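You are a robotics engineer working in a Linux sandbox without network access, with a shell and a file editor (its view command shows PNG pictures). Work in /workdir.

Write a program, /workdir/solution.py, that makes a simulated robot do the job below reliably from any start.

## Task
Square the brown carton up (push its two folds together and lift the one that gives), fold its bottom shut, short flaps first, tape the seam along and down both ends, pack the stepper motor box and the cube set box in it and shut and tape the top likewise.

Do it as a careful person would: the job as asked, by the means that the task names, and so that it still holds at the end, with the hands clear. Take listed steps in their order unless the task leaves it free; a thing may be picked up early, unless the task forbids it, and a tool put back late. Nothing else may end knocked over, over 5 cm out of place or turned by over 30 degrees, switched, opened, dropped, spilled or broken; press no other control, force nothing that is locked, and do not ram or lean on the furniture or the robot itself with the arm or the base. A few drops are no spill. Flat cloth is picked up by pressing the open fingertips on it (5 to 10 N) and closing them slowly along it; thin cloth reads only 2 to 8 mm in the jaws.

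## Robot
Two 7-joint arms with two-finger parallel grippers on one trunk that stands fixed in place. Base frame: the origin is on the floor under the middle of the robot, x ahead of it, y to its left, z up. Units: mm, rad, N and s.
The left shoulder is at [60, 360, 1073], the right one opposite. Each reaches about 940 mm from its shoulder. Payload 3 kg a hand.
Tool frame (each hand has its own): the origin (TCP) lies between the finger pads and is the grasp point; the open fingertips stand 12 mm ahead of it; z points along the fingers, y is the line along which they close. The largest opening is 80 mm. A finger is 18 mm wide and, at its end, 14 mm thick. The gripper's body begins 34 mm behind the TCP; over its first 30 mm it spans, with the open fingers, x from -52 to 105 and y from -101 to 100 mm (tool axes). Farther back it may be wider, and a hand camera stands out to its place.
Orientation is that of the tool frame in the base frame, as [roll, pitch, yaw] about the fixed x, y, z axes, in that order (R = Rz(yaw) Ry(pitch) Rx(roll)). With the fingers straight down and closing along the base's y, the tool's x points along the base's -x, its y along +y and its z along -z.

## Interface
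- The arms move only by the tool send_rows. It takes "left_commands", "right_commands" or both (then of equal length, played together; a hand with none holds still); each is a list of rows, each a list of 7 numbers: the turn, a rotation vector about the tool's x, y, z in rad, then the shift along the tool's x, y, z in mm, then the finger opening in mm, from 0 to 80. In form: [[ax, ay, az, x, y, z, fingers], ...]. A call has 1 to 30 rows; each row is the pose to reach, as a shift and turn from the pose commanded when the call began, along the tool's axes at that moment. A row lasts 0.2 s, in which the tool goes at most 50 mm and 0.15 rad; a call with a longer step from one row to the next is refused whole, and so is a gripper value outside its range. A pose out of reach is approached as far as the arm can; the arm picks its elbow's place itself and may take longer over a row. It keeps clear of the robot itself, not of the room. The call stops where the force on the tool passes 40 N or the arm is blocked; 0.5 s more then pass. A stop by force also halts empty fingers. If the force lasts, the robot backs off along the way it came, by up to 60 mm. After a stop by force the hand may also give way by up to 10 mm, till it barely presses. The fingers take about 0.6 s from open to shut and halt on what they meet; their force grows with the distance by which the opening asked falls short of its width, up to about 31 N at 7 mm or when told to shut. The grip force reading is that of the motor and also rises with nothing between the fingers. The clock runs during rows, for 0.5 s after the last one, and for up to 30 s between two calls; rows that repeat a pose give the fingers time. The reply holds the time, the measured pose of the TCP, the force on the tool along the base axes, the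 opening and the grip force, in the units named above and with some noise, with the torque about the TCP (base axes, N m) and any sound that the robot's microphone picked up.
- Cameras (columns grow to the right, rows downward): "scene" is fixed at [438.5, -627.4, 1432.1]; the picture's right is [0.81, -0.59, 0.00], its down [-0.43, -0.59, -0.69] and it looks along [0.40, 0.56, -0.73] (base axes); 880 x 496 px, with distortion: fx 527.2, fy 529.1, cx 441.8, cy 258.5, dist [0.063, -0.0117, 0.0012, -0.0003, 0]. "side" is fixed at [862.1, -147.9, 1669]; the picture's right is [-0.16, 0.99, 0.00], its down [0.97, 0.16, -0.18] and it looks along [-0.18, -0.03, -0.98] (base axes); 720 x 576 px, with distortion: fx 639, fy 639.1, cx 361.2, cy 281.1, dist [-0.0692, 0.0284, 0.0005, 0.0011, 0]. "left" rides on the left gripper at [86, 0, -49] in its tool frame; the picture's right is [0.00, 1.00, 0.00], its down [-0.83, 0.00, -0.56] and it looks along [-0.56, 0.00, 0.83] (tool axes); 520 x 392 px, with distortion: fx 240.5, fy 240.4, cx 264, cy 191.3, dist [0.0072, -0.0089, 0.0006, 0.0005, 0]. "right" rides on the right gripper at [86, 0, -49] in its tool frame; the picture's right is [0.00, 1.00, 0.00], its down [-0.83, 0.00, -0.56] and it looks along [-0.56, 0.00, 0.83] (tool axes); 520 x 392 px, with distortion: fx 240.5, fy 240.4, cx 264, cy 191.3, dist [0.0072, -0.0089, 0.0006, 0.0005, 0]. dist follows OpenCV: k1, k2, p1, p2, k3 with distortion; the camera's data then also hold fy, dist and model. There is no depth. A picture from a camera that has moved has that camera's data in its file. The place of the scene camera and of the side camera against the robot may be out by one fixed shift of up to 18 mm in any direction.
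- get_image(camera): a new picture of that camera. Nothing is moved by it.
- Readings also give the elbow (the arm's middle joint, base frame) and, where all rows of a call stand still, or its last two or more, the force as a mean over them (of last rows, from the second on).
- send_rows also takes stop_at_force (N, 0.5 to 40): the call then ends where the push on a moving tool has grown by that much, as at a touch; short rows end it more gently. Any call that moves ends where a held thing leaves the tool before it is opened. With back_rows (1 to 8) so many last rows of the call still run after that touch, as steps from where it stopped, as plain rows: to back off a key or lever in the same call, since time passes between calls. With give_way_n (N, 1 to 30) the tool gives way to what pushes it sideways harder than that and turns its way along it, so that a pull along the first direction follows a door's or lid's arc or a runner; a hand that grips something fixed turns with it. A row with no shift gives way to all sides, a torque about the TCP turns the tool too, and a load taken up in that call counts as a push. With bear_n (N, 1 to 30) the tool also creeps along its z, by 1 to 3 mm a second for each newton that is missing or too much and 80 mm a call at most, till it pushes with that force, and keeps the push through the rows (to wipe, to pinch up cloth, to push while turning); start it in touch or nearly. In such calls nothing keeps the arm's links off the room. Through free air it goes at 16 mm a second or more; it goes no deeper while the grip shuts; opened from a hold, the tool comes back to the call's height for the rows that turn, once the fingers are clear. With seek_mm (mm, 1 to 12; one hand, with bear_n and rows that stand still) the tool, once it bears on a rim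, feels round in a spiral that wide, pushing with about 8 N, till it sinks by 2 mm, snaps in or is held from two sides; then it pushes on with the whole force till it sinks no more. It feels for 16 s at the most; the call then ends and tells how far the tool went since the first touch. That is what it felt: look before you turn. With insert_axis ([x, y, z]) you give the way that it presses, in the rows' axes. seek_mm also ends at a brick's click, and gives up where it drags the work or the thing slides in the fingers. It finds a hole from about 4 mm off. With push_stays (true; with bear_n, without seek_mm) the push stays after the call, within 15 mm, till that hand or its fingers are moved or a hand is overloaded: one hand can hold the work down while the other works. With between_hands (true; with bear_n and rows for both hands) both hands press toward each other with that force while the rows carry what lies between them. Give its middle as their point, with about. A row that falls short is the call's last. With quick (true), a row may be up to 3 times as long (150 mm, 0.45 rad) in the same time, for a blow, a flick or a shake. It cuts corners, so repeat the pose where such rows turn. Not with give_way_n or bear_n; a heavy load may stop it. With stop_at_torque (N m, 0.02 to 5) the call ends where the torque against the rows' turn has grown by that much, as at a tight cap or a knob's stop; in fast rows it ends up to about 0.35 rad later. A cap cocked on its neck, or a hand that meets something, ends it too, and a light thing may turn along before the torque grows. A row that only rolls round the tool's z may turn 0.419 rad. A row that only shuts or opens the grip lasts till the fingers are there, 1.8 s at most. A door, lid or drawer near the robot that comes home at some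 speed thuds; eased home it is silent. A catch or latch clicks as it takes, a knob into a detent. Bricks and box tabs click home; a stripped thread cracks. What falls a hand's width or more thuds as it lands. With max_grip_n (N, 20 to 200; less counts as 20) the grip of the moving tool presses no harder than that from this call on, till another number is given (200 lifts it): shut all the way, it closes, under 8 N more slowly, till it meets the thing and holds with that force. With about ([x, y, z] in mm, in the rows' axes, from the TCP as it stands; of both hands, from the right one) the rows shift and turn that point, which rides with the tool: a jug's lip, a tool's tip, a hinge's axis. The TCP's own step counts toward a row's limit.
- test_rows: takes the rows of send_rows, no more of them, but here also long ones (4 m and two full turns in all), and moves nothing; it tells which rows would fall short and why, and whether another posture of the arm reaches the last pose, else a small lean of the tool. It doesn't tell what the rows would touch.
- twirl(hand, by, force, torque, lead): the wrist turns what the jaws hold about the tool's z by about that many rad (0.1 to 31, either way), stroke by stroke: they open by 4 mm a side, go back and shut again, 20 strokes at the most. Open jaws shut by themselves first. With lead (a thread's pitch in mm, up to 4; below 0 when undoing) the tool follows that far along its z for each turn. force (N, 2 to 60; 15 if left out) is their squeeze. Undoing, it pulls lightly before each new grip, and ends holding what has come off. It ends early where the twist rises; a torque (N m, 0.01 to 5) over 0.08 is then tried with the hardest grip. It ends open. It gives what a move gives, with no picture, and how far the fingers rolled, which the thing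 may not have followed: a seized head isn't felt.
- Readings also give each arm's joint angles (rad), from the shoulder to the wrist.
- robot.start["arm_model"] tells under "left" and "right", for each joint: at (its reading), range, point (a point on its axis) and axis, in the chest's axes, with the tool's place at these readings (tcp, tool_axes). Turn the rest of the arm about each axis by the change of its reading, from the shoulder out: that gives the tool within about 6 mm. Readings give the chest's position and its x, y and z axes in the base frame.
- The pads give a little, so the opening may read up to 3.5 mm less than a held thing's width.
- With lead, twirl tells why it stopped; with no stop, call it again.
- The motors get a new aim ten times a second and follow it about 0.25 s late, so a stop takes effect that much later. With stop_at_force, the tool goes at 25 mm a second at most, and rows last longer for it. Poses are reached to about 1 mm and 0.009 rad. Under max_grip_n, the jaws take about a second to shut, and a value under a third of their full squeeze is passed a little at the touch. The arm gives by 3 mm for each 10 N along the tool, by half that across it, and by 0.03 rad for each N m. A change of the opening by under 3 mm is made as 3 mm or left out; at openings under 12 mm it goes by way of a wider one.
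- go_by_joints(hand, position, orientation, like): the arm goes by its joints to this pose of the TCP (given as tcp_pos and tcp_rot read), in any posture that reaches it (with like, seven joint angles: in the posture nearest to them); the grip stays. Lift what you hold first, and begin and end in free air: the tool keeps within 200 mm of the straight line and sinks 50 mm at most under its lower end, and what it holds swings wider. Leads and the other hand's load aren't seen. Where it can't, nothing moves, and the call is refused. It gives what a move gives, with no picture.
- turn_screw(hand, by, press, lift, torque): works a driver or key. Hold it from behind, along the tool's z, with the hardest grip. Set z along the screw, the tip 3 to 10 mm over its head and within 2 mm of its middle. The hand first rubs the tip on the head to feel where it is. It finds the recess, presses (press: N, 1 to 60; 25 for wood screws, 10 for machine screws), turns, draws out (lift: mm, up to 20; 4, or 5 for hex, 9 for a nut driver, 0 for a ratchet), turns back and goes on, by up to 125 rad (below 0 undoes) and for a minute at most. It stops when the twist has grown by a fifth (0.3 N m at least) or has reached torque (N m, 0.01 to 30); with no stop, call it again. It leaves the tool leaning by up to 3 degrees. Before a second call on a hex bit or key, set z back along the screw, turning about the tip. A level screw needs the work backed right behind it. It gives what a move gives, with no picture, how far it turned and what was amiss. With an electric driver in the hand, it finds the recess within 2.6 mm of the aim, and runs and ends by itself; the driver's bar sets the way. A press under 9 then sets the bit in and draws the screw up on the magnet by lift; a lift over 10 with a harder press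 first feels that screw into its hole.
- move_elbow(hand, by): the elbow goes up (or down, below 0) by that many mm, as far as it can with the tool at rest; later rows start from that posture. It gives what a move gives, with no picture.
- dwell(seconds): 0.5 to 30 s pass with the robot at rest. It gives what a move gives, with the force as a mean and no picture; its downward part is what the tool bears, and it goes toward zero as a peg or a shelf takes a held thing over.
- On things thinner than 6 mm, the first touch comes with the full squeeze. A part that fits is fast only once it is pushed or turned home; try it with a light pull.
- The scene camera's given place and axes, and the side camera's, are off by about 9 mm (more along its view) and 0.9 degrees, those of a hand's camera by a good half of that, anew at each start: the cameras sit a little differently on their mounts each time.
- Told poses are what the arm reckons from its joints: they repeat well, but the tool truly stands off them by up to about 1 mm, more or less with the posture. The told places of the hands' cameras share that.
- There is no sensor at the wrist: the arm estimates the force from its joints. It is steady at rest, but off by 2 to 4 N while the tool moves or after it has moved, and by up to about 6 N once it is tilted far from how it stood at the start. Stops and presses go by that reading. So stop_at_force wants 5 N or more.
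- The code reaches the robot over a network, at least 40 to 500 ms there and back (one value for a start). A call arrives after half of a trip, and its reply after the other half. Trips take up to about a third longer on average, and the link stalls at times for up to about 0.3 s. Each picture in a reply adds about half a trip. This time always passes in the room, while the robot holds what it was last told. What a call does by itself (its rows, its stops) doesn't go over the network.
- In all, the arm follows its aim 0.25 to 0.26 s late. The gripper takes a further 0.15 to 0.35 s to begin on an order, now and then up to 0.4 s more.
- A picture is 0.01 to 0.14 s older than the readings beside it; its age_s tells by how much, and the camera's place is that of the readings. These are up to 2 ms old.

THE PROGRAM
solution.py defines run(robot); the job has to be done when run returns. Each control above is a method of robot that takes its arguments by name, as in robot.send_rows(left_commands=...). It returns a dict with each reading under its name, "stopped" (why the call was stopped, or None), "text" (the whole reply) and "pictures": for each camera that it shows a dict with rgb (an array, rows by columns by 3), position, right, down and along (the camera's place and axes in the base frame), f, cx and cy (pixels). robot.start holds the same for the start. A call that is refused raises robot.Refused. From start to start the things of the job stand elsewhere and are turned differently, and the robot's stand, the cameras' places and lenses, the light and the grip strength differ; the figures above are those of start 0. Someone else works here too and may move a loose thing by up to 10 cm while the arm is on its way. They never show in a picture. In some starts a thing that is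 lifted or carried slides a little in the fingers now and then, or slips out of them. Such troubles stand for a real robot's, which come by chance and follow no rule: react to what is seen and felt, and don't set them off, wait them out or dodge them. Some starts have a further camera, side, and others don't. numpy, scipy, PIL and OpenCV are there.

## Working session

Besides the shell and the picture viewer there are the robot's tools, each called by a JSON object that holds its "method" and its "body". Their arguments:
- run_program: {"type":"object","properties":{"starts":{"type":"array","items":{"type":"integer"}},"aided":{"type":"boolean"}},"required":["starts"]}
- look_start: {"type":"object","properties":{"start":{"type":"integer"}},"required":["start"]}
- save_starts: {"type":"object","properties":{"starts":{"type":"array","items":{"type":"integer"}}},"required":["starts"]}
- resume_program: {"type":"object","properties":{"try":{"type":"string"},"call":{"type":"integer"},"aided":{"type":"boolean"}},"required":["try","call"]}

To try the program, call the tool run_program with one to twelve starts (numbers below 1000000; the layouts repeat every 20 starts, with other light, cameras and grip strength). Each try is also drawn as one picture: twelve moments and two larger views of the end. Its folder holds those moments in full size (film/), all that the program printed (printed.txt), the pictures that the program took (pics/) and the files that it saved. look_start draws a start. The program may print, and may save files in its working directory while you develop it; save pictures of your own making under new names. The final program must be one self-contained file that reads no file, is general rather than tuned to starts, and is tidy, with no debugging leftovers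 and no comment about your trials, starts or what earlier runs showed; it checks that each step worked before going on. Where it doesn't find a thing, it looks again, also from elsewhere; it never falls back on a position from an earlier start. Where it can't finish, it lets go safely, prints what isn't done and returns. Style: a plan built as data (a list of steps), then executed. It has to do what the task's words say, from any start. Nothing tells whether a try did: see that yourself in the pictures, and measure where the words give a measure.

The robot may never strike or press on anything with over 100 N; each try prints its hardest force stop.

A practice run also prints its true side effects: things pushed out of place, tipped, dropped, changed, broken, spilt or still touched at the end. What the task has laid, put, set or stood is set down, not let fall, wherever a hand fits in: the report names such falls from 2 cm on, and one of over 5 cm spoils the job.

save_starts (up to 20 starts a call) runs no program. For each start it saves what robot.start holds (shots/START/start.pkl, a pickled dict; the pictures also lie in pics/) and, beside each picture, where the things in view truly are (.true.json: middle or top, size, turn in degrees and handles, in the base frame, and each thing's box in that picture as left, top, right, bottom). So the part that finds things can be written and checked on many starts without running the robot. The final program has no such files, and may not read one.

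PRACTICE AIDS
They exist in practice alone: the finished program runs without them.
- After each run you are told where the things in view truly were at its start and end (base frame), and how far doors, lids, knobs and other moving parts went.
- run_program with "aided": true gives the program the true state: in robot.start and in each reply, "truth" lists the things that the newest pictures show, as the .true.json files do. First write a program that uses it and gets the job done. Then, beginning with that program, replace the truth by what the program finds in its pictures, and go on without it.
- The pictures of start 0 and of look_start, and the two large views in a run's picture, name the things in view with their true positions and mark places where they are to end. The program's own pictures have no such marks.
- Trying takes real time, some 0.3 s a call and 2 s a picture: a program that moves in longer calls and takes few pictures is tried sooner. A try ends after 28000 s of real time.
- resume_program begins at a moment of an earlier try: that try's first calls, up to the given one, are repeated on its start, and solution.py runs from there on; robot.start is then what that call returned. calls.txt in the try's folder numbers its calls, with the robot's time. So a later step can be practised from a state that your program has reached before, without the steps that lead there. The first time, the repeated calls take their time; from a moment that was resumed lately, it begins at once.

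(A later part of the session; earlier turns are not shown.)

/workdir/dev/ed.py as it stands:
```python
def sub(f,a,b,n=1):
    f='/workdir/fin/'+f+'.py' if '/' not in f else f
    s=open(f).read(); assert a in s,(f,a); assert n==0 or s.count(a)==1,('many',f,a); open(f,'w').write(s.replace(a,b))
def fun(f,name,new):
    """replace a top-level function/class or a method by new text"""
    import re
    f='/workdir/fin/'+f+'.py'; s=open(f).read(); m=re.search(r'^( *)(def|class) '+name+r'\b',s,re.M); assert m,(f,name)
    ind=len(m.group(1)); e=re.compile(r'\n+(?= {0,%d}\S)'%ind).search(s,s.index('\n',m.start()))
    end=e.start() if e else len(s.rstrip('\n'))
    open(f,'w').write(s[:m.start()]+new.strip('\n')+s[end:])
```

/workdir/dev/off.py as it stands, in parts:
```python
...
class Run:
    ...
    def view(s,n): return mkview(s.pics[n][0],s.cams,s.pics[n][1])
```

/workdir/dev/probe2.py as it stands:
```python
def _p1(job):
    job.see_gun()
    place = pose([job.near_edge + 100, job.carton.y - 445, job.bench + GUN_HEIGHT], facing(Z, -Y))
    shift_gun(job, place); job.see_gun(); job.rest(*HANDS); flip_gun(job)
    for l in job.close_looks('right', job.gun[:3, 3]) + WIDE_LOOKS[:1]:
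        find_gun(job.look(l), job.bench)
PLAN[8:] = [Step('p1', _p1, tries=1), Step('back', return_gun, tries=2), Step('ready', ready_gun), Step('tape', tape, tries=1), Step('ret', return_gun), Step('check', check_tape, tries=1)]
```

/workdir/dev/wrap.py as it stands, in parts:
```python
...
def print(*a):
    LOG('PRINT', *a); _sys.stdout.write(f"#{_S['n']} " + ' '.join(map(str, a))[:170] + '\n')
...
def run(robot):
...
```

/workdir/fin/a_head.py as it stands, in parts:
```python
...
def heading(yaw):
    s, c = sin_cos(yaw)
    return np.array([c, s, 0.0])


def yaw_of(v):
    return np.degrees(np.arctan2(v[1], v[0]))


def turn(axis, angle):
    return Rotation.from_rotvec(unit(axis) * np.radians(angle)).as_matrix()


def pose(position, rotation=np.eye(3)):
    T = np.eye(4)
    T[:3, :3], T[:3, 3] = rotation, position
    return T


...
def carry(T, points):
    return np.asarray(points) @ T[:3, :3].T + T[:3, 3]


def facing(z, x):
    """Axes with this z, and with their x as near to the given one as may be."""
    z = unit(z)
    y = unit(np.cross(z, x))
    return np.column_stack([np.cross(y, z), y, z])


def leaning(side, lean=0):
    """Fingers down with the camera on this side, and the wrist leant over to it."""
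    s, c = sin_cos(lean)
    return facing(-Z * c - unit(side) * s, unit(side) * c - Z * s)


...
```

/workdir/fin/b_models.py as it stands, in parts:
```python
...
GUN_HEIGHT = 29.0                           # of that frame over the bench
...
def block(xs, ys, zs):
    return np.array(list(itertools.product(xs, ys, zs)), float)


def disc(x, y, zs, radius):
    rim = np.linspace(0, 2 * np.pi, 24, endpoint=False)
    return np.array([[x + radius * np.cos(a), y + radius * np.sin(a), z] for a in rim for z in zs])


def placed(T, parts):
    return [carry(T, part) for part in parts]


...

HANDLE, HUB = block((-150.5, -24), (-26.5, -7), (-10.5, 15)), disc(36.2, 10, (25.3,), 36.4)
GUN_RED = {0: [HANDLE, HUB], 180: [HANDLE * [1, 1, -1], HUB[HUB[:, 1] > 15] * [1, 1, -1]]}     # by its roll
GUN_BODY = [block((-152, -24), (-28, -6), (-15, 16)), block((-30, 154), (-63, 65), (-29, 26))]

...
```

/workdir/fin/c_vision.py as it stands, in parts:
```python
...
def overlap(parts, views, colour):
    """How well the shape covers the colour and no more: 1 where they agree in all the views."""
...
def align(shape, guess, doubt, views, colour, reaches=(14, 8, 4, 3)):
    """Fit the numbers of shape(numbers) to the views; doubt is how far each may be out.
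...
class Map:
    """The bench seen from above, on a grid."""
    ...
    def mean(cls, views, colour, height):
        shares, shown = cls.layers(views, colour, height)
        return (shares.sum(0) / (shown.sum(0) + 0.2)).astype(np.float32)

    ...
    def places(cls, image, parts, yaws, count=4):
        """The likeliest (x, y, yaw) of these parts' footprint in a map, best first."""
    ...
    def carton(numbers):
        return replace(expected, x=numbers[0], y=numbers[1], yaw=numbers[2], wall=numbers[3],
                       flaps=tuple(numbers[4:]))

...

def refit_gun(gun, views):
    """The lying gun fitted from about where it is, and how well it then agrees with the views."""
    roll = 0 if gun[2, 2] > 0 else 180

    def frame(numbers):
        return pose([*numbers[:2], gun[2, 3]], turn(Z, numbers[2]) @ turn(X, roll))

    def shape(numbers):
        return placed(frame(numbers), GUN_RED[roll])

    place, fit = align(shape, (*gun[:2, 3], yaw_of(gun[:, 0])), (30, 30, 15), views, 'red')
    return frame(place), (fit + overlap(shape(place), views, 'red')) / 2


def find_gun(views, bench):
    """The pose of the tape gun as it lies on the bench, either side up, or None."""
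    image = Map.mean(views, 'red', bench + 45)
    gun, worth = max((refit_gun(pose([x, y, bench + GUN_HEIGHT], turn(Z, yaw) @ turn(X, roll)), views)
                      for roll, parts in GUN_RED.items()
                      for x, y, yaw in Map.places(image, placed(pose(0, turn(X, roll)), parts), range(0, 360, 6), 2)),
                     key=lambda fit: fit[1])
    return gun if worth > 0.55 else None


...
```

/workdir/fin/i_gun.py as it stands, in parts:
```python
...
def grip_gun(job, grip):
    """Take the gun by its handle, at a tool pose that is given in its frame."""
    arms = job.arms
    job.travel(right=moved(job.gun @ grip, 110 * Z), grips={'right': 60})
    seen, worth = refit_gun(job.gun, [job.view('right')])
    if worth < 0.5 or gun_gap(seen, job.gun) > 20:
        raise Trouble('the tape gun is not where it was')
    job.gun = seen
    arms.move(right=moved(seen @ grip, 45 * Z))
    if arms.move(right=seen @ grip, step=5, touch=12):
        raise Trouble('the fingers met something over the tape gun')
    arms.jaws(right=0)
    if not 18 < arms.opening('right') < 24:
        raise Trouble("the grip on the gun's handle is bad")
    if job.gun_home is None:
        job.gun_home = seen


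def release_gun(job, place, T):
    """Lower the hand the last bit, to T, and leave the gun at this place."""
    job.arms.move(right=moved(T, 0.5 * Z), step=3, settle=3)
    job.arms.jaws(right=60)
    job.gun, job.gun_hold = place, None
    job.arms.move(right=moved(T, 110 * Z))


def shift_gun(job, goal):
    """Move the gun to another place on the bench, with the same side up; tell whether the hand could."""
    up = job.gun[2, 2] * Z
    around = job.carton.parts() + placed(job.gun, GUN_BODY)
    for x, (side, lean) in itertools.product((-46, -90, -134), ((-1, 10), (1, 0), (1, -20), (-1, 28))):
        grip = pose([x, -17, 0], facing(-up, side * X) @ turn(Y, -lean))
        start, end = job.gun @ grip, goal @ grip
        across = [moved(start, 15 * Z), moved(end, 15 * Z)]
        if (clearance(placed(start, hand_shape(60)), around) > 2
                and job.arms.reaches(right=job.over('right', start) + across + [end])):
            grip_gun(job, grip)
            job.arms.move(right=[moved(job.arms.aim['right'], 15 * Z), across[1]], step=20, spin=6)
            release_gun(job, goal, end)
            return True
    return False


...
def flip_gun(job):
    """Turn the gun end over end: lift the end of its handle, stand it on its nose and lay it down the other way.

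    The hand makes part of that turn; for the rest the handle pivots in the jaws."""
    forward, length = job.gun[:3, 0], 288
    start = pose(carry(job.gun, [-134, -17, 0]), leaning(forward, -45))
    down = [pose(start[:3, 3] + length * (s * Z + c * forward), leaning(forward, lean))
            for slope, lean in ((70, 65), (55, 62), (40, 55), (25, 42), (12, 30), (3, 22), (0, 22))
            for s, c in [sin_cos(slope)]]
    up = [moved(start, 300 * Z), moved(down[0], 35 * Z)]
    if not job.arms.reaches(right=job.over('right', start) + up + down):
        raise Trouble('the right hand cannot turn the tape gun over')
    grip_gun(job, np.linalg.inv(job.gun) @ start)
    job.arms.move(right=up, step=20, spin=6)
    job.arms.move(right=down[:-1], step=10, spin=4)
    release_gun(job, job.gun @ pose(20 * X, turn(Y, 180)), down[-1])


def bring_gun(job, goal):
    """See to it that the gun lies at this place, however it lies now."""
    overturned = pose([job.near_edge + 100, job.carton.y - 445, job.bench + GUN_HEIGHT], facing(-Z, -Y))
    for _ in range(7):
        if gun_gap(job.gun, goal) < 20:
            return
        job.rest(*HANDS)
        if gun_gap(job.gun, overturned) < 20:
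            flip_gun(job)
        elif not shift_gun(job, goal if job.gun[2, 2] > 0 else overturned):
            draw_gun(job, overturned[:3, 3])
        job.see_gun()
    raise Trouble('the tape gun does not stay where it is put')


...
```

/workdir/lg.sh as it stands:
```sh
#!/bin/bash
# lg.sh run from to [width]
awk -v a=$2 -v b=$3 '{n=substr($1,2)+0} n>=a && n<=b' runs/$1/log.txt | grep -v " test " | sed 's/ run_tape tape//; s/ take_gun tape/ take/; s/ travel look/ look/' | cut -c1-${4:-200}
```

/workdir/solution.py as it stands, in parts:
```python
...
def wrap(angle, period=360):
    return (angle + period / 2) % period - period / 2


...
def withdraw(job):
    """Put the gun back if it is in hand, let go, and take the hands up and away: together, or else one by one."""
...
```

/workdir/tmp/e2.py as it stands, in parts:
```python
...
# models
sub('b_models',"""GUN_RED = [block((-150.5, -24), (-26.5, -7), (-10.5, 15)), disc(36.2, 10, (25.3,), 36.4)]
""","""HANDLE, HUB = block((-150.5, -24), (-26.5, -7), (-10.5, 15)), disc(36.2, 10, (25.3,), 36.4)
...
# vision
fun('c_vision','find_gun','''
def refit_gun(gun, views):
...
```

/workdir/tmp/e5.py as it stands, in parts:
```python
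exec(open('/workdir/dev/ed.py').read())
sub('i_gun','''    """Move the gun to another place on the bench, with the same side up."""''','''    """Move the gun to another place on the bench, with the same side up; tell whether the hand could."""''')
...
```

```bash
cd /workdir; cat > tmp/e.py <<'E'
exec(open('dev/ed.py').read())
sub('b_models','''HANDLE, HUB = block((-150.5, -24), (-26.5, -7), (-10.5, 15)), disc(36.2, 10, (25.3,), 36.4)
GUN_RED = {0: [HANDLE, HUB], 180: [HANDLE * [1, 1, -1], HUB[HUB[:, 1] > 15] * [1, 1, -1]]}     # by its roll
''','''def lying_gun(x, y, yaw, bench, upright):
    """The gun's frame as it lies on its plate, or overturned on its roll and the end of its handle."""
    return pose([x, y, bench + GUN_HEIGHT], turn(Z, yaw) @ (np.eye(3) if upright else turn(X, 180) @ turn(Y, 4)))


GUN_RED = {True: [block((-150.5, -24), (-26.5, -7), (-10.5, 15)), disc(36.2, 10, 25.3, 36.4)],     # when upright
           False: [block((-152, -47), (-28, -7.5), (-12, 10.5)), disc(36, 7, -25.7, 36.4)[2:11]]}
''')
sub('b_models','''def disc(x, y, zs, radius):
    rim = np.linspace(0, 2 * np.pi, 24, endpoint=False)
    return np.array([[x + radius * np.cos(a), y + radius * np.sin(a), z] for a in rim for z in zs])''','''def disc(x, y, z, radius):
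    return np.array([[x, y, z] + radius * heading(yaw) for yaw in range(0, 360, 15)])''')
fun('c_vision','refit_gun','''def refit_gun(gun, views):
    """The lying gun fitted from about where it is, and how well it then agrees with the views."""
    upright, bench = gun[2, 2] > 0, gun[2, 3] - GUN_HEIGHT

    def shape(numbers):
        return placed(lying_gun(*numbers, bench, upright), GUN_RED[upright])

    place, fit = align(shape, (*gun[:2, 3], yaw_of(gun[:, 0])), (30, 30, 15), views, 'red')
    return lying_gun(*place, bench, upright), (fit + overlap(shape(place), views, 'red')) / 2
''')
fun('c_vision','find_gun','''def find_gun(views, bench):
    """The pose of the tape gun as it lies on the bench, either side up, or None."""
    image = Map.mean(views, 'red', bench + 45)
    guesses = [lying_gun(*place, bench, upright) for upright, parts in GUN_RED.items()
               for place in Map.places(image, placed(lying_gun(0, 0, 0, 0, upright), parts), range(0, 360, 6), 2)]
    gun, worth = max((refit_gun(guess, views) for guess in guesses), key=lambda fit: fit[1])
    return gun if worth > 0.55 else None
''')
sub('i_gun',"itertools.product((-46, -90, -134),","itertools.product((-62, -95, -134),")
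sub('i_gun',"""    forward, length = job.gun[:3, 0], 288
    start = pose(carry(job.gun, [-134, -17, 0]), leaning(forward, -45))
    down = [pose(start[:3, 3] + length * (s * Z + c * forward), leaning(forward, lean))
""","""    yaw = yaw_of(job.gun[:, 0])
    forward, length = heading(yaw), 288
    start = pose(carry(job.gun, [-134, -17, 0]), leaning(forward, -45))
    nose = np.r_[start[:2, 3], job.gun[2, 3]]
    down = [pose(nose + length * (s * Z + c * forward), leaning(forward, lean))
""")
sub('i_gun',"release_gun(job, job.gun @ pose(20 * X, turn(Y, 180)), down[-1])","release_gun(job, lying_gun(*job.gun[:2, 3], yaw + 180, job.bench, True), down[-1])")
sub('i_gun',"overturned = pose([job.near_edge + 100, job.carton.y - 445, job.bench + GUN_HEIGHT], facing(-Z, -Y))","overturned = lying_gun(job.near_edge + 100, job.carton.y - 445, -90, job.bench, False)")
E
python tmp/e.py; cat > tmp/g3.py <<'E'
exec(open('dev/off.py').read())
R=Run('041_start4')
for n in [170,173,184,189,203,207,210,213,217,223,228,242]:
    v=R.view(n); g=find_gun([v],739.4)
    if g is None: print(n,None); continue
    print(n,g[:3,3],round(yaw_of(g[:,0]),1),g[2,2]>0,refit_gun(g,[v])[1], [(t['centre'],t['yaw']) for t in R.pics[n][2] if 'gun' in t['name']])
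E
python tmp/g3.py; grep -n "GUN_RED\|HANDLE\|disc(" fin/* dev/*.py | cut -c1-150
```

```text
170 [ 803.43 -451.33  768.4 ] 4.0 True 0.8963501986036909 [([804.0, -451.0, 769.0], 4.0)]
173 [ 804.03 -451.04  768.4 ] 4.1 True 0.892465825291241 [([804.0, -451.0, 769.0], 4.0)]
184 [ 689.37 -524.39  768.4 ] -89.6 True 0.8807111634657934 [([690.0, -525.0, 769.0], -90.0)]
189 [ 689.33 -525.45  768.4 ] -90.0 True 0.9204560443265548 [([690.0, -525.0, 769.0], -90.0)]
203 [ 686.97 -535.54  768.4 ] 90.9 False 0.8385729363986424 [([688.0, -536.0, 767.0], 91.0)]
207 [ 687.25 -535.95  768.4 ] 90.6 False 0.797063227855798 [([688.0, -536.0, 767.0], 91.0)]
210 [ 685.95 -535.86  768.4 ] 92.0 False 0.7127890980849831 [([688.0, -536.0, 767.0], 91.0)]
213 [ 687.05 -535.77  768.4 ] 90.8 False 0.834971809387207 [([688.0, -536.0, 767.0], 91.0)]
217 [ 685.14 -535.44  768.4 ] 92.1 False 0.7487415671348572 [([688.0, -536.0, 767.0], 91.0)]
223 [ 687.31 -535.66  768.4 ] 90.8 False 0.8599745395571686 [([688.0, -536.0, 767.0], 91.0)]
228 [ 653.68 -712.51  768.4 ] -89.3 False 0.8928221796901481 [([688.0, -536.0, 767.0], 91.0)]
242 [ 686.66 -534.92  768.4 ] 90.9 False 0.8475421784922135 [([687.0, -535.0, 767.0], 91.0)]
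fin/b_models.py:18:def disc(x, y, z, radius):
fin/b_models.py:102:GUN_RED = {True: [block((-150.5, -24), (-26.5, -7), (-10.5, 15)), disc(36.2, 10, 25.3, 36.4)],     # when upright
fin/b_models.py:103:           False: [block((-152, -47), (-28, -7.5), (-12, 10.5)), disc(36, 7, -25.7, 36.4)[2:11]]}
fin/c_vision.py:354:        return placed(lying_gun(*numbers, bench, upright), GUN_RED[upright])
fin/c_vision.py:363:    guesses = [lying_gun(*place, bench, upright) for upright, parts in GUN_RED.items()
```

```bash
cd /workdir; cat b.py; cat dev/wrap.py; python b.py resume=runs/041_start4:9 extra=dev/probe2.py
```

```text
"""build solution.py: b.py final | b.py [last=N] [resume=runs/X:step] [extra=file]"""
import sys,glob,json
o=dict(a.split('=') for a in sys.argv[1:] if '=' in a)
s=''.join(open(f).read() for f in sorted(glob.glob('/workdir/fin/*.py')))
if 'final' not in sys.argv:
    R=None
    if 'resume' in o:
        d,k=o['resume'].split(':'); R=[x for x in json.load(open(d+'/log.json'))['states'] if x['step']==int(k)][0]; print('resume at call',R['n'])
    if 'extra' in o: s+='\n'+open(o['extra']).read()
    s+=f"\nRESUME = {R!r}\nLAST = {o.get('last',99)}\n"+open('/workdir/dev/wrap.py').read()
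open(o.get('out','/workdir/solution.py'),'w').write(s)


# ================= development wrapper (not part of the final program)
import json as _json, traceback as _tb, dataclasses as _dc, sys as _sys, time as _time
_L = []; _S = {}; _G = globals()
def _f(v, d=1): return np.array2string(np.round(np.asarray(v, float), d), separator=',', max_line_width=999, suppress_small=True).replace(' ', '').replace('.,', ',').replace('.]', ']')
def LOG(*a): _L.append(f"#{_S.get('n', 0)} " + ' '.join(str(x) for x in a))
def _true(truth):
    t = {x['name']: x for x in truth}; out = []
    c, b = t.get('brown carton'), t.get('brown carton back wall')
    if c and b: out.append(f"C{_f((np.array(c['centre']) + b['centre']) / 2)} y{c['yaw']} t{c['tilt']} w{180 - b['now']:.0f}")
    elif c: out.append(f"Cfront{_f(c['centre'])} y{c['yaw']} t{c['tilt']}")
    for end in ('bottom', 'top'):
        a = [t.get(f'brown carton {s} {end} flap', {}).get('now') for s in ('back', 'left', 'front', 'right')]
        if any(x and abs(x) > 2 for x in a): out.append(end[0] + '(' + ','.join('-' if x is None else '%.0f' % x for x in a) + ')')
    for n, k in ((STEPPER, 'S'), (CUBE, 'Q'), ('red tape gun', 'G')):
        if n in t: out.append(f"{k}{_f(t[n]['centre'])} y{t[n]['yaw']}" + (f" t{t[n]['tilt']}" if t[n]['tilt'] else ''))
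    return ' '.join(out)
class _Robot:
    def __init__(s, r): s.r = r; s.start = r.start; s.Refused = r.Refused; s.truth = {}; s.pics = []
    def __getattr__(s, name):
        def call(**kw):
            try: rep = getattr(s.r, name)(**kw)
            except s.r.Refused as e: _S['n'] += 1; LOG('REFUSED', name, str(e)[:200]); raise
            _S['n'] += 1; job = _S.get('job'); who = ' '.join(f.f_code.co_name for f in _frames() if f.f_code.co_name not in _SKIP)[:40]
            if name == 'get_image':
                s.truth = {t['name']: t for t in rep.get('truth') or []}
                g = s.truth.get('red tape gun'); inhand = ' inhand' + _f(carry(np.linalg.inv(job.arms.at('right')), g['centre'])) if g and job.arms.opening('right') < 30 else ''
                LOG('pic', kw['camera'], who, inhand, _true(rep.get('truth') or [])); s.pics.append((_S['n'], kw['camera'], job.arms.opening(kw['camera']), rep.get('truth')))
            elif name == 'test_rows':
                if not rep['text'].startswith('every'): LOG('test', who, rep['text'][:130].replace('\n', '|'))
            else:
                hs = [h for h in HANDS if h + '_commands' in kw or name != 'send_rows' or np.linalg.norm(rep[h + '_contact_force']) > 7]; txt = []
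                for h in hs:
                    p = np.array(rep[h + '_tcp_pos']); aim = job.arms.aim[h]
                    aim = carry(aim, kw[h + '_commands'][-1][3:6]) if h + '_commands' in kw else aim[:3, 3]
                    txt.append(f"{h[0]}{_f(p, 0)} e{_f(p - aim)} F{_f(rep[h + '_contact_force'], 0)} o{rep[h + '_opening']}" + (f" T{_f(rep[h + '_wrist_torque'], 2)}" if np.linalg.norm(rep[h + '_wrist_torque']) > .25 else ''))
                extra = [l[:150] for l in rep['text'].split('\n') if l.startswith('heard') or 'out of reach' in l]
                LOG(f"{rep['time']:.0f}s", name[:4] if name != 'send_rows' else '', who, *txt, *extra, 'STOP ' + rep['stopped'][:110] if rep['stopped'] else ''); _S['t'] = rep['time']; _S.setdefault('joints', {})[_S['n']] = [rep[h + '_joint angles'] for h in HANDS]
            return rep
        return call
_SKIP = {'call', 'move', 'hear', 'carry_out', 'attempt', 'run', '_run', 'act', 'view', '<listcomp>', '<genexpr>', 'seek', 'reaches', 'wrapped', '<module>', '<lambda>', 'follow'}
def _frames():
    f = _sys._getframe(1)
    while f and f.f_globals is _G: yield f; f = f.f_back
def _show(v):
    if isinstance(v, Carton): return f"C{_f([v.x, v.y])} y{v.yaw:.1f} w{v.wall:.1f} f{_f(v.flaps, 0)} r{v.roll} p{v.pitch} b{v.bench:.1f}"
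    if isinstance(v, Box): return f"B{_f([v.x, v.y])} y{v.yaw:.1f} {v.size}"
    if isinstance(v, np.ndarray) and v.shape == (4, 4): return f"T{_f(v[:3, 3])} y{yaw_of(v[:, 0]):.1f} z{np.degrees(np.arcsin(v[2, 0])):.1f}"
    if isinstance(v, (tuple, list)): return '(' + ' '.join(_show(x) for x in v) + ')'
    return f'{v:.2f}' if isinstance(v, float) else str(v)
def _watch(name):
    fn = _G[name]
    def wrapped(*a, **k):
        t = _time.process_time(); r = fn(*a, **k)
        if not (name == 'refit_box' and len(a) >= 4 or name == 'refit_gun' and any(f.f_code.co_name == 'find_gun' for f in _frames())):
            LOG('=', name, _show(r), f'{_time.process_time() - t:.1f}s')
            if name == 'find_carton': _S['finds'].append((_S['n'], len(a[0]), _dc.astuple(a[1])))
        return r
    _G[name] = wrapped
for _n in ('find_flat_carton', 'calibrate', 'find_carton', 'find_box', 'refit_box', 'find_gun', 'tape_shown', 'bench_edges', 'feel_bench', 'carton_shift', 'held_handle', 'refit_gun'):
    if _n in _G: _watch(_n)
def _pack(v):
    if isinstance(v, (Carton, Box)): return {'_': type(v).__name__, 'v': [_pack(getattr(v, f.name)) for f in _dc.fields(v)]}
    if isinstance(v, Camera): return {'_': 'Camera', 'v': _pack(vars(v))}
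    if isinstance(v, np.ndarray): return {'_': 'array', 'v': v.tolist()}
    if isinstance(v, dict): return {k: _pack(x) for k, x in v.items()}
    if isinstance(v, (tuple, list)): return {'_': type(v).__name__, 'v': [_pack(x) for x in v]}
    return v.item() if isinstance(v, np.generic) else v
def _unpack(v):
    if not isinstance(v, dict): return v
    k = v.get('_')
    if k is None: return {a: _unpack(x) for a, x in v.items()}
    if k == 'array': return np.array(v['v'])
    if k == 'Camera': c = Camera(); vars(c).update(_unpack(v['v'])); return c
    x = [_unpack(y) for y in v['v']]
    return tuple(x) if k == 'tuple' else x if k == 'list' else _G[k](*x)
_run0, _carry_out, _Job = run, carry_out, Job
def print(*a):
    LOG('PRINT', *a); _sys.stdout.write(f"#{_S['n']} " + ' '.join(map(str, a))[:170] + '\n')
def Job(robot):
    job = _S['job'] = _Job(robot)
    if RESUME:
        st = _unpack(RESUME['state']); job.arms.aim, job.arms.grip = st.pop('aim'), st.pop('grip'); vars(job).update(st)
    return job
def carry_out(job, step, again):
    i = [s.name for s in PLAN].index(step.name)
    if RESUME and i < RESUME['step'] and not _S.get('begun'): return
    _S['begun'] = True
    if i > LAST: raise SystemExit
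    LOG('STEP', i, step.name)
    _S['states'].append({'step': i, 'n': _S['n'], 'state': _pack({**{k: v for k, v in vars(job).items() if k not in ('arms', 'views', 'held_view')}, 'aim': job.arms.aim, 'grip': job.arms.grip})})
    return _carry_out(job, step, again)
def run(robot):
    _S.update(n=RESUME['n'] if RESUME else 0, states=[], finds=[]); r = _Robot(robot)
    try: _run0(r)
    except SystemExit: pass
    except Exception: LOG(_tb.format_exc()); _sys.stdout.write(_tb.format_exc()[-700:])
    finally:
        open('log.txt', 'w').write('\n'.join(_L) + '\n')
        _json.dump({'states': _S['states'], 'pics': r.pics, 'finds': _S['finds'], 'joints': _S.get('joints')}, open('log.json', 'w'), default=float)
resume at call 220
```

```bash
cd /workdir; python - <<'E'
s=open('dev/wrap.py').read()
s=s.replace("def run(robot):\n    _S.update","_withdraw = withdraw\ndef withdraw(job):\n    if _S.get('begun'): _withdraw(job)\ndef run(robot):\n    _S.update")
open('dev/wrap.py','w').write(s)
E
python b.py resume=runs/041_start4:9 extra=dev/probe2.py; python -c "import ast;ast.parse(open('solution.py').read())"
```

```text
resume at call 220
```

{"method": "resume_program", "body": {"try": "041_start4", "call": 220, "aided": true}}

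```text
start 4: the program ran to its end; ended at 714 s after 145 calls; force stops 0; side effects: none; picture: runs/042_start4/film.png
truly, at the start (base frame, mm): brown carton middle [761.0, -119.0, 742.0], turned -106.0 degrees; stepper motor box middle [909.0, 163.0, 765.0], turned 34.0 degrees; brown carton inside top [723.0, -108.0, 813.0], turned -106.0 degrees; cube set box middle [679.0, 76.0, 755.0], turned -87.0 degrees; brown carton back bottom flap middle [644.0, -231.0, 751.0], turned to 0.0 degrees (shut 90.0, open 0.0); brown carton right bottom flap middle [639.0, -261.0, 744.0], turned to -0.0 degrees (shut 90.0, open 0.0); brown carton back wall middle [722.0, -254.0, 751.0], turned to 178.0 degrees (shut 90.0, open 0.0); brown carton front bottom flap middle [683.0, -97.0, 742.0], turned to 0.0 degrees (shut 90.0, open 0.0); brown carton back top flap middle [800.0, -276.0, 751.0], turned to 0.0 degrees (shut 90.0, open 0.0); brown carton left bottom flap middle [695.0, -69.0, 748.0], turned to 0.0 degrees (shut 90.0, open 0.0); brown carton left wall middle [769.0, -91.0, 748.0], turned to 2.0 degrees (shut 90.0, open 0.0); red tape gun middle [804.0, -451.0, 769.0], turned 4.0 degrees; brown carton front top flap middle [839.0, -142.0, 742.0], turned to 0.0 degrees (shut 90.0, open 0.0); brown carton left top flap middle [843.0, -112.0, 748.0], turned to 0.0 degrees (shut 90.0, open 0.0)
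truly, at the end (base frame, mm): brown carton middle [707.0, -9.0, 856.0], turned 167.0 degrees; brown carton inside top [691.0, -79.0, 896.0], turned 167.0 degrees; cube set box middle [795.0, 347.0, 755.0], turned -180.0 degrees; brown carton back wall middle [669.0, -147.0, 856.0], turned to 92.6 degrees (shut 90.0, open 0.0); brown carton back bottom flap middle [677.0, -113.0, 902.0], turned to 90.3 degrees (shut 90.0, open 0.0); brown carton right bottom flap middle [623.0, -65.0, 895.0], turned to 95.4 degrees (shut 90.0, open 0.0); brown carton right wall middle [589.0, -55.0, 856.0], turned to 87.4 degrees (shut 90.0, open 0.0); brown carton back top flap middle [669.0, -147.0, 775.0], turned to 0.3 degrees (shut 90.0, open 0.0); brown carton left bottom flap middle [753.0, -92.0, 896.0], turned to 93.6 degrees (shut 90.0, open 0.0); brown carton front bottom flap middle [699.0, -44.0, 902.0], turned to 90.4 degrees (shut 90.0, open 0.0); brown carton right top flap middle [589.0, -55.0, 779.0], turned to 0.0 degrees (shut 90.0, open 0.0); brown carton left wall middle [787.0, -101.0, 856.0], turned to 87.4 degrees (shut 90.0, open 0.0)
truly, parts that move: brown carton back bottom flap turns from 90 (shut) to 0 (open) degrees: 0 at the start, 0 to 90.5 on the way, 90.3 at the end; brown carton right bottom flap turns from 90 (shut) to 0 (open) degrees: -0 at the start, -0 to 95.4 on the way, 95.4 at the end; brown carton back wall turns from 90 (shut) to 0 (open) degrees: 178 at the start, 92.6 to 178 on the way, 92.6 at the end; brown carton front bottom flap turns from 90 (shut) to 0 (open) degrees: 0 at the start, 0 to 90.5 on the way, 90.4 at the end; brown carton back top flap turns from 90 (shut) to 0 (open) degrees: 0 at the start, 0 to 0.8 on the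 way, 0.3 at the end; brown carton left bottom flap turns from 90 (shut) to 0 (open) degrees: 0 at the start, 0 to 93.7 on the way, 93.6 at the end; brown carton left wall turns from 90 (shut) to 0 (open) degrees: 2 at the start, 2 to 87.4 on the way, 87.4 at the end; brown carton front top flap turns from 90 (shut) to 0 (open) degrees: 0 at the start, -0.2 to 0.7 on the way, 0.7 at the end
#362 Trouble (check): the tape does not cover the seam and both ends.
#365 Not done: check.
```

```bash
cd /workdir; ./lg.sh 042_start4 220 370 175 | grep -v "withdraw" | sed 's/l\[500,360,1080\] e[^ ]* F[^ ]* o79.9\( T[^ ]*\)\?//; s/C\[[^G]*G\[/G[/'
```

```text
#220 STEP 9 back
#222 427s  look see_gun return_gun  r[619,-560,971] e[0.3,0.1,0.4] F[-2,1,-0] o79.9 T[-0.04,-0.3,-0.07] 
#223 pic right look see_gun return_gun  G[688,-536,767] y91.0 t176
#223 = find_gun T[687.4,-535.8,768.4] y90.8 z4.0 0.4s
#224 429s  travel rest bring_gun return_gun  r[618,-560,978] e[-0.4,-0.1,-1] F[-2,-0,-1] o79.9 T[-0.05,-0.0
#225 431s  travel rest bring_gun return_gun  r[500,-360,1080] e[-0.1,0.4,-0.4] F[-3,1,0] o79.9 
#227 436s  travel grip_gun shift_gun bring_gun retu r[671,-598,874] e[-0,0.1,-0.3] F[-3,-1,-1] o60.1 
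#228 pic right grip_gun shift_gun bring_gun return_gun  Cfront[706,-9,856] y166.0 t90 Q[795,347,755] y-180.0 G[688,-536,767] y91.0 t176
#228 = refit_gun (T[687.4,-538.5,768.4] y90.5 z4.0 0.87) 0.0s
#229 438s  grip_gun shift_gun bring_gun return_gun r[671,-601,810] e[-0.2,-0.4,0.5] F[-2,0,-1] o60.1 T[-0.11,-0.11,-0.2] 
#230 440s  grip_gun shift_gun bring_gun return_gun r[671,-601,764] e[0.2,-0.1,0.2] F[-2,-0,-2] o60.1 T[-0.01,-0.26,-0.07] 
#231 442s  jaws grip_gun shift_gun bring_gun return r[671,-600,764] e[0.3,-0,0.2] F[-2,-0,-2] o22.1 T[0.01,-0.31,-0.12] 
#232 449s  shift_gun bring_gun return_gun r[701,-486,779] e[0.2,-0.2,0.2] F[-3,-1,-4] o22.1 T[0.25,-0.23,-0.09] 
#233 451s  shift_gun bring_gun return_gun r[707,-463,779] e[0.3,-0.2,0.3] F[-3,-1,-4] o21.8 T[0.09,-0.4,-0.01] 
#234 453s  release_gun shift_gun bring_gun return_g r[708,-461,768] e[0.7,1.7,2.9] F[-3,1,4] o21.8 T[-0.19,-0.19,-0.15] 
#235 456s  jaws release_gun shift_gun bring_gun ret r[707,-461,767] e[0.4,1.8,2.7] F[-2,0,-0] o60.1 T[0.06,-0.22,-0.21] 
#236 457s  release_gun shift_gun bring_gun return_g r[707,-463,874] e[0.3,-0.6,-0.1] F[-4,-2,-1] o60.1 T[0.05,-0.37,-0.03] 
#238 458s  look see_gun bring_gun return_gun  r[707,-463,979] e[-0.4,0.1,-0.5] F[-3,-2,-2] o60.1 T[0.14,-0.36,-0.13] 
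#239 462s  look see_gun bring_gun return_gun  r[616,-470,968] e[-0.5,-0.3,0.1] F[-2,-1,-0] o79.9 T[0.15,-0.23,-0.07] 
#240 pic right look see_gun bring_gun return_gun  G[691,-525,767] y-90.0 t176
#240 = find_gun T[693.2,-525.4,768.4] y-88.3 z4.0 0.4s
#241 463s  travel rest bring_gun return_gun  r[616,-470,978] e[-0,0.1,-0.6] F[-2,-3,1] o79.9 T[0.21,-0.12,-0.21] 
#242 466s  travel rest bring_gun return_gun  r[500,-361,1080] e[0,-0.8,0.1] F[-3,-0,-1] o79.9 T[0.01,-0.
#244 472s  travel grip_gun flip_gun bring_gun retur r[706,-391,869] e[-0.1,-0.1,-0.2] F[-4,-0,0] o60.1 T[-0.27,-0.16,0.12] 
#245 pic right grip_gun flip_gun bring_gun return_gun  G[691,-525,767] y-90.0 t176
#245 = refit_gun (T[691.7,-525.1,768.4] y-89.3 z4.0 0.83) 0.0s
#246 473s  grip_gun flip_gun bring_gun return_gun r[707,-392,804] e[-0,-0.3,-0.2] F[-2,-2,-0] o60.1 
#247 476s  grip_gun flip_gun bring_gun return_gun r[707,-392,759] e[-0,-0.5,-0.2] F[-4,-2,1] o60.1 
#248 478s  jaws grip_gun flip_gun bring_gun return_ r[707,-392,759] e[-0.1,-0.5,-0.4] F[-4,-2,2] o22.1 
#249 484s  flip_gun bring_gun return_gun r[709,-469,1071] e[0.8,-0.4,0.2] F[-1,0,-7] o22.1 
#250 487s  flip_gun bring_gun return_gun r[709,-490,1074] e[0.1,-0.2,-0.1] F[-1,1,-8] o22.1 
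#251 494s  flip_gun bring_gun return_gun r[713,-657,873] e[-0.7,0.7,0.7] F[-2,2,-3] o22.1 
#252 496s  flip_gun bring_gun return_gun r[715,-678,784] e[0.1,0.7,0.7] F[-2,-0,-2] o22.1 T[0.09,-0.44,-0.15] 
#253 499s  release_gun flip_gun bring_gun return_gu r[715,-679,769] e[0.4,0.5,0.4] F[-2,2,-2] o22.1 T[0.19,-0.26,-0.13] 
#254 502s  jaws release_gun flip_gun bring_gun retu r[715,-679,769] e[0.4,0.3,0.3] F[-2,2,1] o60.1 T[-0.3,-0.08,-0.04] 
#255 503s  release_gun flip_gun bring_gun return_gu r[715,-679,879] e[0.5,-0,0.4] F[-3,1,-0] o60.1 
#257 504s  look see_gun bring_gun return_gun  r[715,-679,980] e[0.1,-0.2,-0.2] F[-2,0,-2] o60.1 
#258 510s  look see_gun bring_gun return_gun  r[621,-542,970] e[-0.1,0.2,-0] F[-2,-2,1] o79.9 
#259 pic right look see_gun bring_gun return_gun  G[694,-535,769] y92.0
#259 = find_gun T[693.4,-534.9,768.4] y91.2 z0.0 0.3s
#260 511s  travel rest bring_gun return_gun  r[621,-542,978] e[-0.1,0,-0.1] F[-2,-0,-0] o79.9 
#261 514s  travel rest bring_gun return_gun  r[500,-360,1080] e[-0.3,0.3,-0.1] F[-3,-0,-0] o79.9 
#263 518s  travel grip_gun shift_gun bring_gun retu r[712,-596,878] e[-0.2,-0,-0.4] F[-1,-1,0] o60.1 
#264 pic right grip_gun shift_gun bring_gun return_gun  Cfront[706,-9,856] y166.0 t90 Q[795,347,755] y-180.0 G[694,-535,769] y92.0
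#264 = refit_gun (T[693.8,-535,768.4] y91.6 z0.0 0.89) 0.0s
#265 520s  grip_gun shift_gun bring_gun return_gun r[713,-596,813] e[0.4,0.4,-0.2] F[-3,-0,-1] o60.1 T[0.1,-0.23,-0.05] 
#266 522s  grip_gun shift_gun bring_gun return_gun r[712,-596,768] e[-0.2,0.1,-0.9] F[-2,-2,-0] o60.1 
#267 525s  jaws grip_gun shift_gun bring_gun return r[712,-596,768] e[-0.1,0.1,-0.3] F[-2,-1,0] o21.8 
#268 529s  shift_gun bring_gun return_gun r[744,-473,783] e[0.2,-1,-0.6] F[-2,-0,-7] o22.1 
#269 531s  release_gun shift_gun bring_gun return_g r[744,-472,769] e[0.1,0,0.5] F[-1,-2,-2] o22.1 T[-0.02,-0.41,-0.14] 
#270 534s  jaws release_gun shift_gun bring_gun ret r[744,-473,768] e[0.3,-0.2,-0.5] F[-2,-2,-1] o60.1 
#271 535s  release_gun shift_gun bring_gun return_g r[744,-472,878] e[0.1,0.4,-0.3] F[-2,0,-1] o60.1 
#273 536s  look see_gun bring_gun return_gun  r[743,-472,979] e[-0.4,0.8,-0.1] F[-1,-1,-2] o60.1 
#274 538s  look see_gun bring_gun return_gun  r[690,-444,970] e[0.3,-0.2,-0.4] F[-3,0,-1] o79.9 
#275 pic right look see_gun bring_gun return_gun  G[804,-451,769] y4.0
#275 = find_gun T[804.2,-451.4,768.4] y3.9 z0.0 0.4s
#279 STEP 10 ready
#281 551s  look see_gun ready_gun  r[690,-444,970] e[0.2,0.7,-0.2] F[-2,-2,-1] o79.9 T[0.13,-0.28,-0.02] 
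#282 pic right look see_gun ready_gun  G[804,-451,769] y4.0
#282 = find_gun T[804.2,-451.3,768.4] y4.1 z0.0 0.4s
#287 STEP 11 tape
#288 560s  travel come_to_carton tape l[616,-63,991] e[-0.3,-0.5,-0.2] F[-1,-1,0] o45.9 T[-0.16,0,-0.4] 
#289 pic left come_to_carton tape  C[686.5,-78.5,856] y166.0 t90 w87 b(53,94,53,95) Q[795,347,755] y-180.0
#289 = carton_shift 2.37 0.1s
#290 563s  tape l[617,-63,929] e[0.4,-0.7,3.1] F[-1,1,8] o45.5 T[-0.27,0.27,-0.29] 
#291 565s  tape l[616,-63,918] e[0.1,-0.5,5.1] F[-0,0,11] o44.6 T[0,0.26,-0.2] 
#292 568s  travel grip_gun take l[617,-63,918] e[0.2,-0.4,5.1] F[1,-0,10] o44.9 r[760,-471,879] e[-0,0.1,0.4] F[-1,1,-2] o60.1 
#293 pic right grip_gun take  G[804,-451,769] y4.0
#293 = refit_gun (T[804.5,-451.4,768.4] y4.1 z0.0 0.89) 0.0s
#294 570s  grip_gun take l[617,-63,918] e[0.2,-0.4,5.1] F[1,0,10] o44.9 r[759,-472,814] e[-0.4,0,0.1] F[-3,-0,-3] o60.1 
#295 572s  grip_gun take l[617,-63,918] e[0.2,-0.4,5.1] F[1,0,10] o44.9 r[760,-472,768] e[0,-0.1,-0.3] F[-3,-0,-2] o60.1 
#296 574s  jaws grip_gun take l[617,-63,918] e[0.2,-0.4,5.1] F[1,0,11] o44.9 r[759,-472,768] e[-0.6,0,-0.2] F[-4,-1,-3] o22.1 T[0.01,-0.27,0.02] 
#297 pic right take  inhand[-45.5,17.5,7.3] G[804,-451,769] y4.0
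#297 = held_handle T[-0,-0,-2.1] y0.0 z-11.3 0.0s
#298 581s  take l[617,-63,918] e[0.2,-0.4,5.1] F[0,1,10] o45.2 T[-0.05,0.2,-0.17] r[693,-321,964] e[-0.4,0.4,0.1] F[-0,2,-8] o21.8 T[0.2,0.35,-0.31] 
#299 583s  take l[617,-63,918] e[0.2,-0.5,5.1] F[0,0,11] o45.2 T[-0.03,0.23,-0.15] r[703,-280,964] e[0.1,-0.6,-0.5] F[-1,2,-8] o21.8 T[0.31,0.3,-0.02] 
#300 pic right check_hold  inhand[-45.2,17.6,8.2] G[720,-284,918] y55.0 t90
#300 = held_handle T[0,0,0.6] y0.0 z-12.9 0.0s
#301 587s  l[617,-63,918] e[0.2,-0.4,5.1] F[0,-0,11] o45.2 T[-0.06,0.25,-0.15] r[849,-122,1039] e[-0.7,0.1,-0.4] F[-0,1,-8] o21.8 
#302 pic right check_hold press  inhand[-45.1,17.7,8.5] G[866,-127,993] y-98.0 t90
#302 = held_handle T[-0,-0,-2.2] y0.0 z-11.3 0.0s
#303 589s  go press l[617,-63,918] e[0.2,-0.4,5.1] F[1,0,10] o45.2 T[-0.06,0.24,-0.14] r[841,-117,1039] e[-0.3,0.5,-0.2] F[-0,2,-8] o21.8 T[0.15,0.37,-0.13] 
#304 590s  go press l[617,-63,918] e[0.2,-0.4,5.1] F[1,0,10] o45.2 T[-0.06,0.25,-0.14] r[830,-115,1038] e[-0.3,-0.4,-0.5] F[0,0,-9] o21.8 T[0.2,0.13,-0.21] 
#305 592s  go press l[616,-63,918] e[-0,-0.4,5.1] F[0,1,10] o45.2 T[-0.05,0.25,-0.14] r[827,-115,1039] e[0.4,-0.6,0.2] F[4,2,-7] o22.1 
#306 593s  go press l[616,-63,918] e[-0.2,-0.4,5.1] F[-1,1,11] o45.2 T[-0.04,0.27,-0.1] r[826,-114,1039] e[0.7,-0.2,0.3] F[5,2,-9] o22.1 T[-0.07,-0.42,-0.05] 
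#307 595s  go press l[616,-63,918] e[-0.3,-0.4,5.1] F[-1,1,11] o45.2 T[-0.03,0.26,-0.13] r[826,-114,1062] e[0.7,-0.1,-0.4] F[1,0,-9] o22.1 T[-0.05,-0.42,-0.43] 
#308 596s  go press l[616,-63,918] e[-0.4,-0.4,5.1] F[-1,1,11] o45.2 T[-0.04,0.27,-0.12] r[825,-114,1063] e[0.9,-0.5,-0.2] F[3,0,-8] o22.1 T[-0.13,-0.5,-0.34] heard: rip 
#309 599s  go press l[616,-63,918] e[-0.3,-0.5,5.3] F[-2,2,11] o45.2 T[-0.03,0.26,-0.14] r[825,-114,1086] e[0.6,-0.7,-0.3] F[2,-0,-7] o22.1 T[-0.2,-0.32,-0.29] 
#310 600s  go press l[616,-63,918] e[-0.4,-0.5,5.3] F[-2,2,11] o45.2 T[-0.03,0.27,-0.16] r[824,-114,1086] e[0.9,-0.9,-0.2] F[3,0,-7] o22.1 T[-0.15,-0.28,-0.33] 
#311 603s  go l[617,-63,918] e[0.2,-0.6,5.2] F[0,1,10] o45.2 T[-0.05,0.23,-0.16] r[814,-111,1110] e[0.1,-0.3,-0.4] F[-1,2,-10] o22.1 T[0.25,0.33,-0.42] 
#312 pic right check_hold press  inhand[-45.7,16.9,8.1] G[830,-115,1064] y75.0 t91
#312 = held_handle T[-0,-0,-2.3] y0.0 z-11.0 0.0s
#313 605s  go press l[617,-63,918] e[0.2,-0.6,5.2] F[0,1,10] o45.2 T[-0.03,0.27,-0.22] r[795,-106,1116] e[-0.1,0,0.1] F[-1,2,-10] o22.1 T[0.28,0.29,-0.2] 
#314 606s  go press l[617,-63,918] e[0.3,-0.6,5.2] F[0,0,10] o45.2 T[-0.02,0.25,-0.22] r[795,-106,1106] e[-0.3,0.3,0.9] F[-1,2,-6] o22.1 T[0.19,0.2,0.09] heard: rip 
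#315 608s  go press l[617,-63,918] e[0.3,-0.6,5.2] F[1,0,10] o45.2 T[-0.03,0.25,-0.22] r[795,-106,1105] e[-0.4,0.4,3.7] F[-0,2,-0] o22.1 T[0.14,0.26,0.11] 
#316 609s  go press l[617,-63,918] e[0.3,-0.6,5.2] F[1,0,10] o45.2 T[-0.04,0.26,-0.22] r[799,-107,1105] e[-0.8,0.3,3.3] F[-3,1,0] o21.8 T[0.31,0.51,-0.15] 
#317 615s  go l[617,-63,918] e[0.3,-0.5,5.1] F[1,0,10] o45.2 T[-0.01,0.25,-0.21] r[696,-82,1106] e[-0.1,0,3.6] F[2,1,2] o21.8 heard: rip, rip, rip 
#318 617s  l[609,-50,956] e[0.2,-0.1,-0.4] F[-1,-0,1] o45.9 T[0.01,0.22,-0.17] 
#319 622s  l[700,-22,924] e[0.2,0.2,0] F[-2,2,0] o79.9 T[-0.39,-0.07,0.09] 
#320 624s  l[700,-22,918] e[-0.2,0,9.8] F[-6,3,20] o79.9 T[-0.34,0.08,0.2] 
#321 631s  go l[700,-23,918] e[-0.1,-0.2,9.8] F[-6,3,21] o79.9 T[-0.35,0.07,0.23] r[567,-50,1110] e[-0.5,-0.1,0.3] F[-0,2,-8] o21.8 T[0.17,0.43,-0.25] heard: rip, rip, rip 
#322 638s  go l[700,-23,918] e[-0,-0.3,9.8] F[-5,2,20] o79.9 T[-0.33,0.11,0.17] r[381,-4,955] e[-1,0.1,-0] F[-1,3,-10] o21.8 T[0.31,0.37,-0.37] 
#323 pic right check_hold press  inhand[-46.2,16.9,7.6] G[427,-16,970] y-13.0 t90
#323 = held_handle T[0,0,0] y0.0 z-12.7 0.0s
#324 639s  go press l[700,-23,918] e[0.1,-0.3,9.8] F[-5,2,21] o79.9 T[-0.3,0.13,0.12] r[381,-7,935] e[-0.6,-0.5,-0.4] F[-1,2,-9] o21.8 T[0.19,0.36,-0.26] 
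#325 641s  go press l[700,-23,918] e[0.1,-0.4,9.8] F[-5,2,20] o79.9 T[-0.31,0.13,0.15] r[392,-9,935] e[-0.8,0.2,-0.3] F[-3,2,-8] o21.8 T[-0.04,0.45,-0.45] 
#326 642s  go press l[702,-23,918] e[1.3,-0.3,10] F[-1,0,20] o79.9 T[-0.21,0.24,0.22] r[394,-10,934] e[-2.6,0.2,-0.9] F[-6,2,-8] o21.8 T[0.1,0.69,-0.36] heard: rip 
#327 644s  go press l[702,-23,918] e[1.6,-0.2,10] F[0,0,20] o79.9 T[-0.18,0.26,0.28] r[394,-10,934] e[-3.4,0.8,-0.9] F[-8,2,-7] o21.8 T[0.02,0.76,-0.48] 
#328 646s  go press l[702,-22,918] e[1.6,0,9.9] F[0,0,20] o79.9 T[-0.19,0.24,0.31] r[395,-10,913] e[-2.8,0.9,-0.2] F[-7,4,-9] o21.8 T[0.2,0.52,-0.21] heard: rip 
#329 647s  go press l[702,-22,918] e[1.6,0,9.9] F[1,0,20] o79.9 T[-0.18,0.26,0.33] r[395,-10,913] e[-3.6,1,-0.2] F[-7,4,-10] o22.1 T[0.21,0.51,-0.22] 
#330 649s  go press l[702,-22,918] e[1.9,0.1,9.9] F[1,0,20] o79.9 T[-0.15,0.26,0.41] r[395,-10,891] e[-3.1,0.9,-0.5] F[-9,3,-8] o22.1 T[0.31,0.48,-0.21] heard: rip 
#331 653s  go l[702,-22,918] e[1.9,0.2,9.9] F[1,0,20] o79.9 T[-0.12,0.22,0.33] r[446,-23,986] e[-0.5,-0.2,-0.2] F[-4,3,-8] o22.1 T[0.25,0.64,-0.44] 
#332 656s  go l[702,-22,918] e[1.9,0.2,9.9] F[1,0,20] o79.9 T[-0.11,0.22,0.34] r[498,-36,1024] e[-1.4,0.3,-0.8] F[-4,3,-7] o22.1 T[0.29,0.74,-0.32] heard: snap 
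#333 657s  go l[702,-22,918] e[1.9,0.1,9.9] F[1,0,20] o79.9 T[-0.11,0.21,0.31] r[467,-28,1024] e[0.3,-0.4,-0.4] F[-1,1,-9] o22.1 T[0.21,0.33,-0.29] 
#334 659s  l[700,-22,928] e[0.1,0.1,-0.5] F[-1,2,-1] o79.9 T[-0.46,0.09,0] r[467,-28,1024] e[0.6,-0.3,-0.6] F[-1,2,-8] o22.1 T[0.2,0.3,-0.32] 
#335 663s  l[734,116,1026] e[-0.3,0,0.2] F[-0,1,0] o79.9 T[-0.36,-0.11,-0.01] r[702,-281,1038] e[0.4,0.5,-0.9] F[-2,2,-8] o21.8 T[0.09,0.33,-0.27] 
#336 pic right check_hold put_gun_back tape  inhand[-45.8,16.9,7.8] G[719,-286,992] y-83.0 t89
#336 = held_handle T[-0,-0,-0.2] y0.0 z-12.4 0.0s
#337 670s  put_gun_back tape r[663,-460,801] e[0.4,-0.2,-0.4] F[-2,-1,-5] o22.1 T[-0.11,0.36,-0.02] 
#338 672s  put_gun_back tape r[759,-471,795] e[-0.4,0.4,-0.2] F[-2,0,-5] o22.1 T[-0.32,0.13,-0.14] 
#339 pic right check_hold put_gun_back tape  inhand[-46.3,17,9.1] G[805,-451,795] y4.0
#339 = held_handle T[-0,-0,-1.5] y0.0 z-12.1 0.0s
#340 675s  release_gun put_gun_back tape r[759,-472,769] e[-0.3,0,-0.4] F[-2,2,-7] o22.1 T[-0.32,0.21,-0.14] 
#341 677s  jaws release_gun put_gun_back tape r[760,-472,769] e[0.2,0,-0.5] F[-1,-1,-1] o60.1 
#342 679s  release_gun put_gun_back tape r[759,-472,879] e[-0.3,0,-0.3] F[-2,-1,-2] o60.1 
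#347 STEP 12 ret
#349 693s  look see_gun return_gun  r[690,-444,970] e[0.3,0.3,-0.4] F[-3,-1,-2] o79.9 T[0.07,-0.44,0.06] 
#350 pic right look see_gun return_gun  G[805,-451,769] y4.0
#350 = find_gun T[805.3,-451.6,768.4] y3.9 z0.0 0.4s
#354 STEP 13 check
#356 703s  look see_carton check_carton chec l[603,19,1041] e[-0.5,0.1,-0.3] F[-2,2,-0] o79.9 r[750,-191,1041] e[-0,-0.3,-0.3] F[-2,1,-1] o79.9 T[-0.25,-0.07,-0.04] 
#357 pic left look see_carton check_carton check_tape  G[805,-451,769] y4.0
#358 pic right look see_carton check_carton check_tape  G[805,-451,769] y4.0
#358 = find_carton C[687.6,-79.5] y-13.2 w88.3 f[85,91,85,89] r0 p0 b739.4 0.5s
#358 = tape_shown (0.80 1.00 1.00) 0.0s
#360 706s  look see_carton check_carton chec l[521,37,1035] e[-0.3,0.3,0.5] F[-1,0,1] o79.9 T[0.02,0.16,-0.38] r[757,-234,998] e[0.3,-0.1,0] F[-4,0,-1] o79.9 
#361 pic left look see_carton check_carton check_tape  G[805,-451,769] y4.0
#362 pic right look see_carton check_carton check_tape  G[805,-451,769] y4.0
#362 = find_carton C[687.1,-78.6] y-13.8 w88.2 f[84,90,61,72] r0 p0 b739.4 0.5s
#362 PRINT Trouble (check): the tape does not cover the seam and both ends.
#365 PRINT Not done: check.
```

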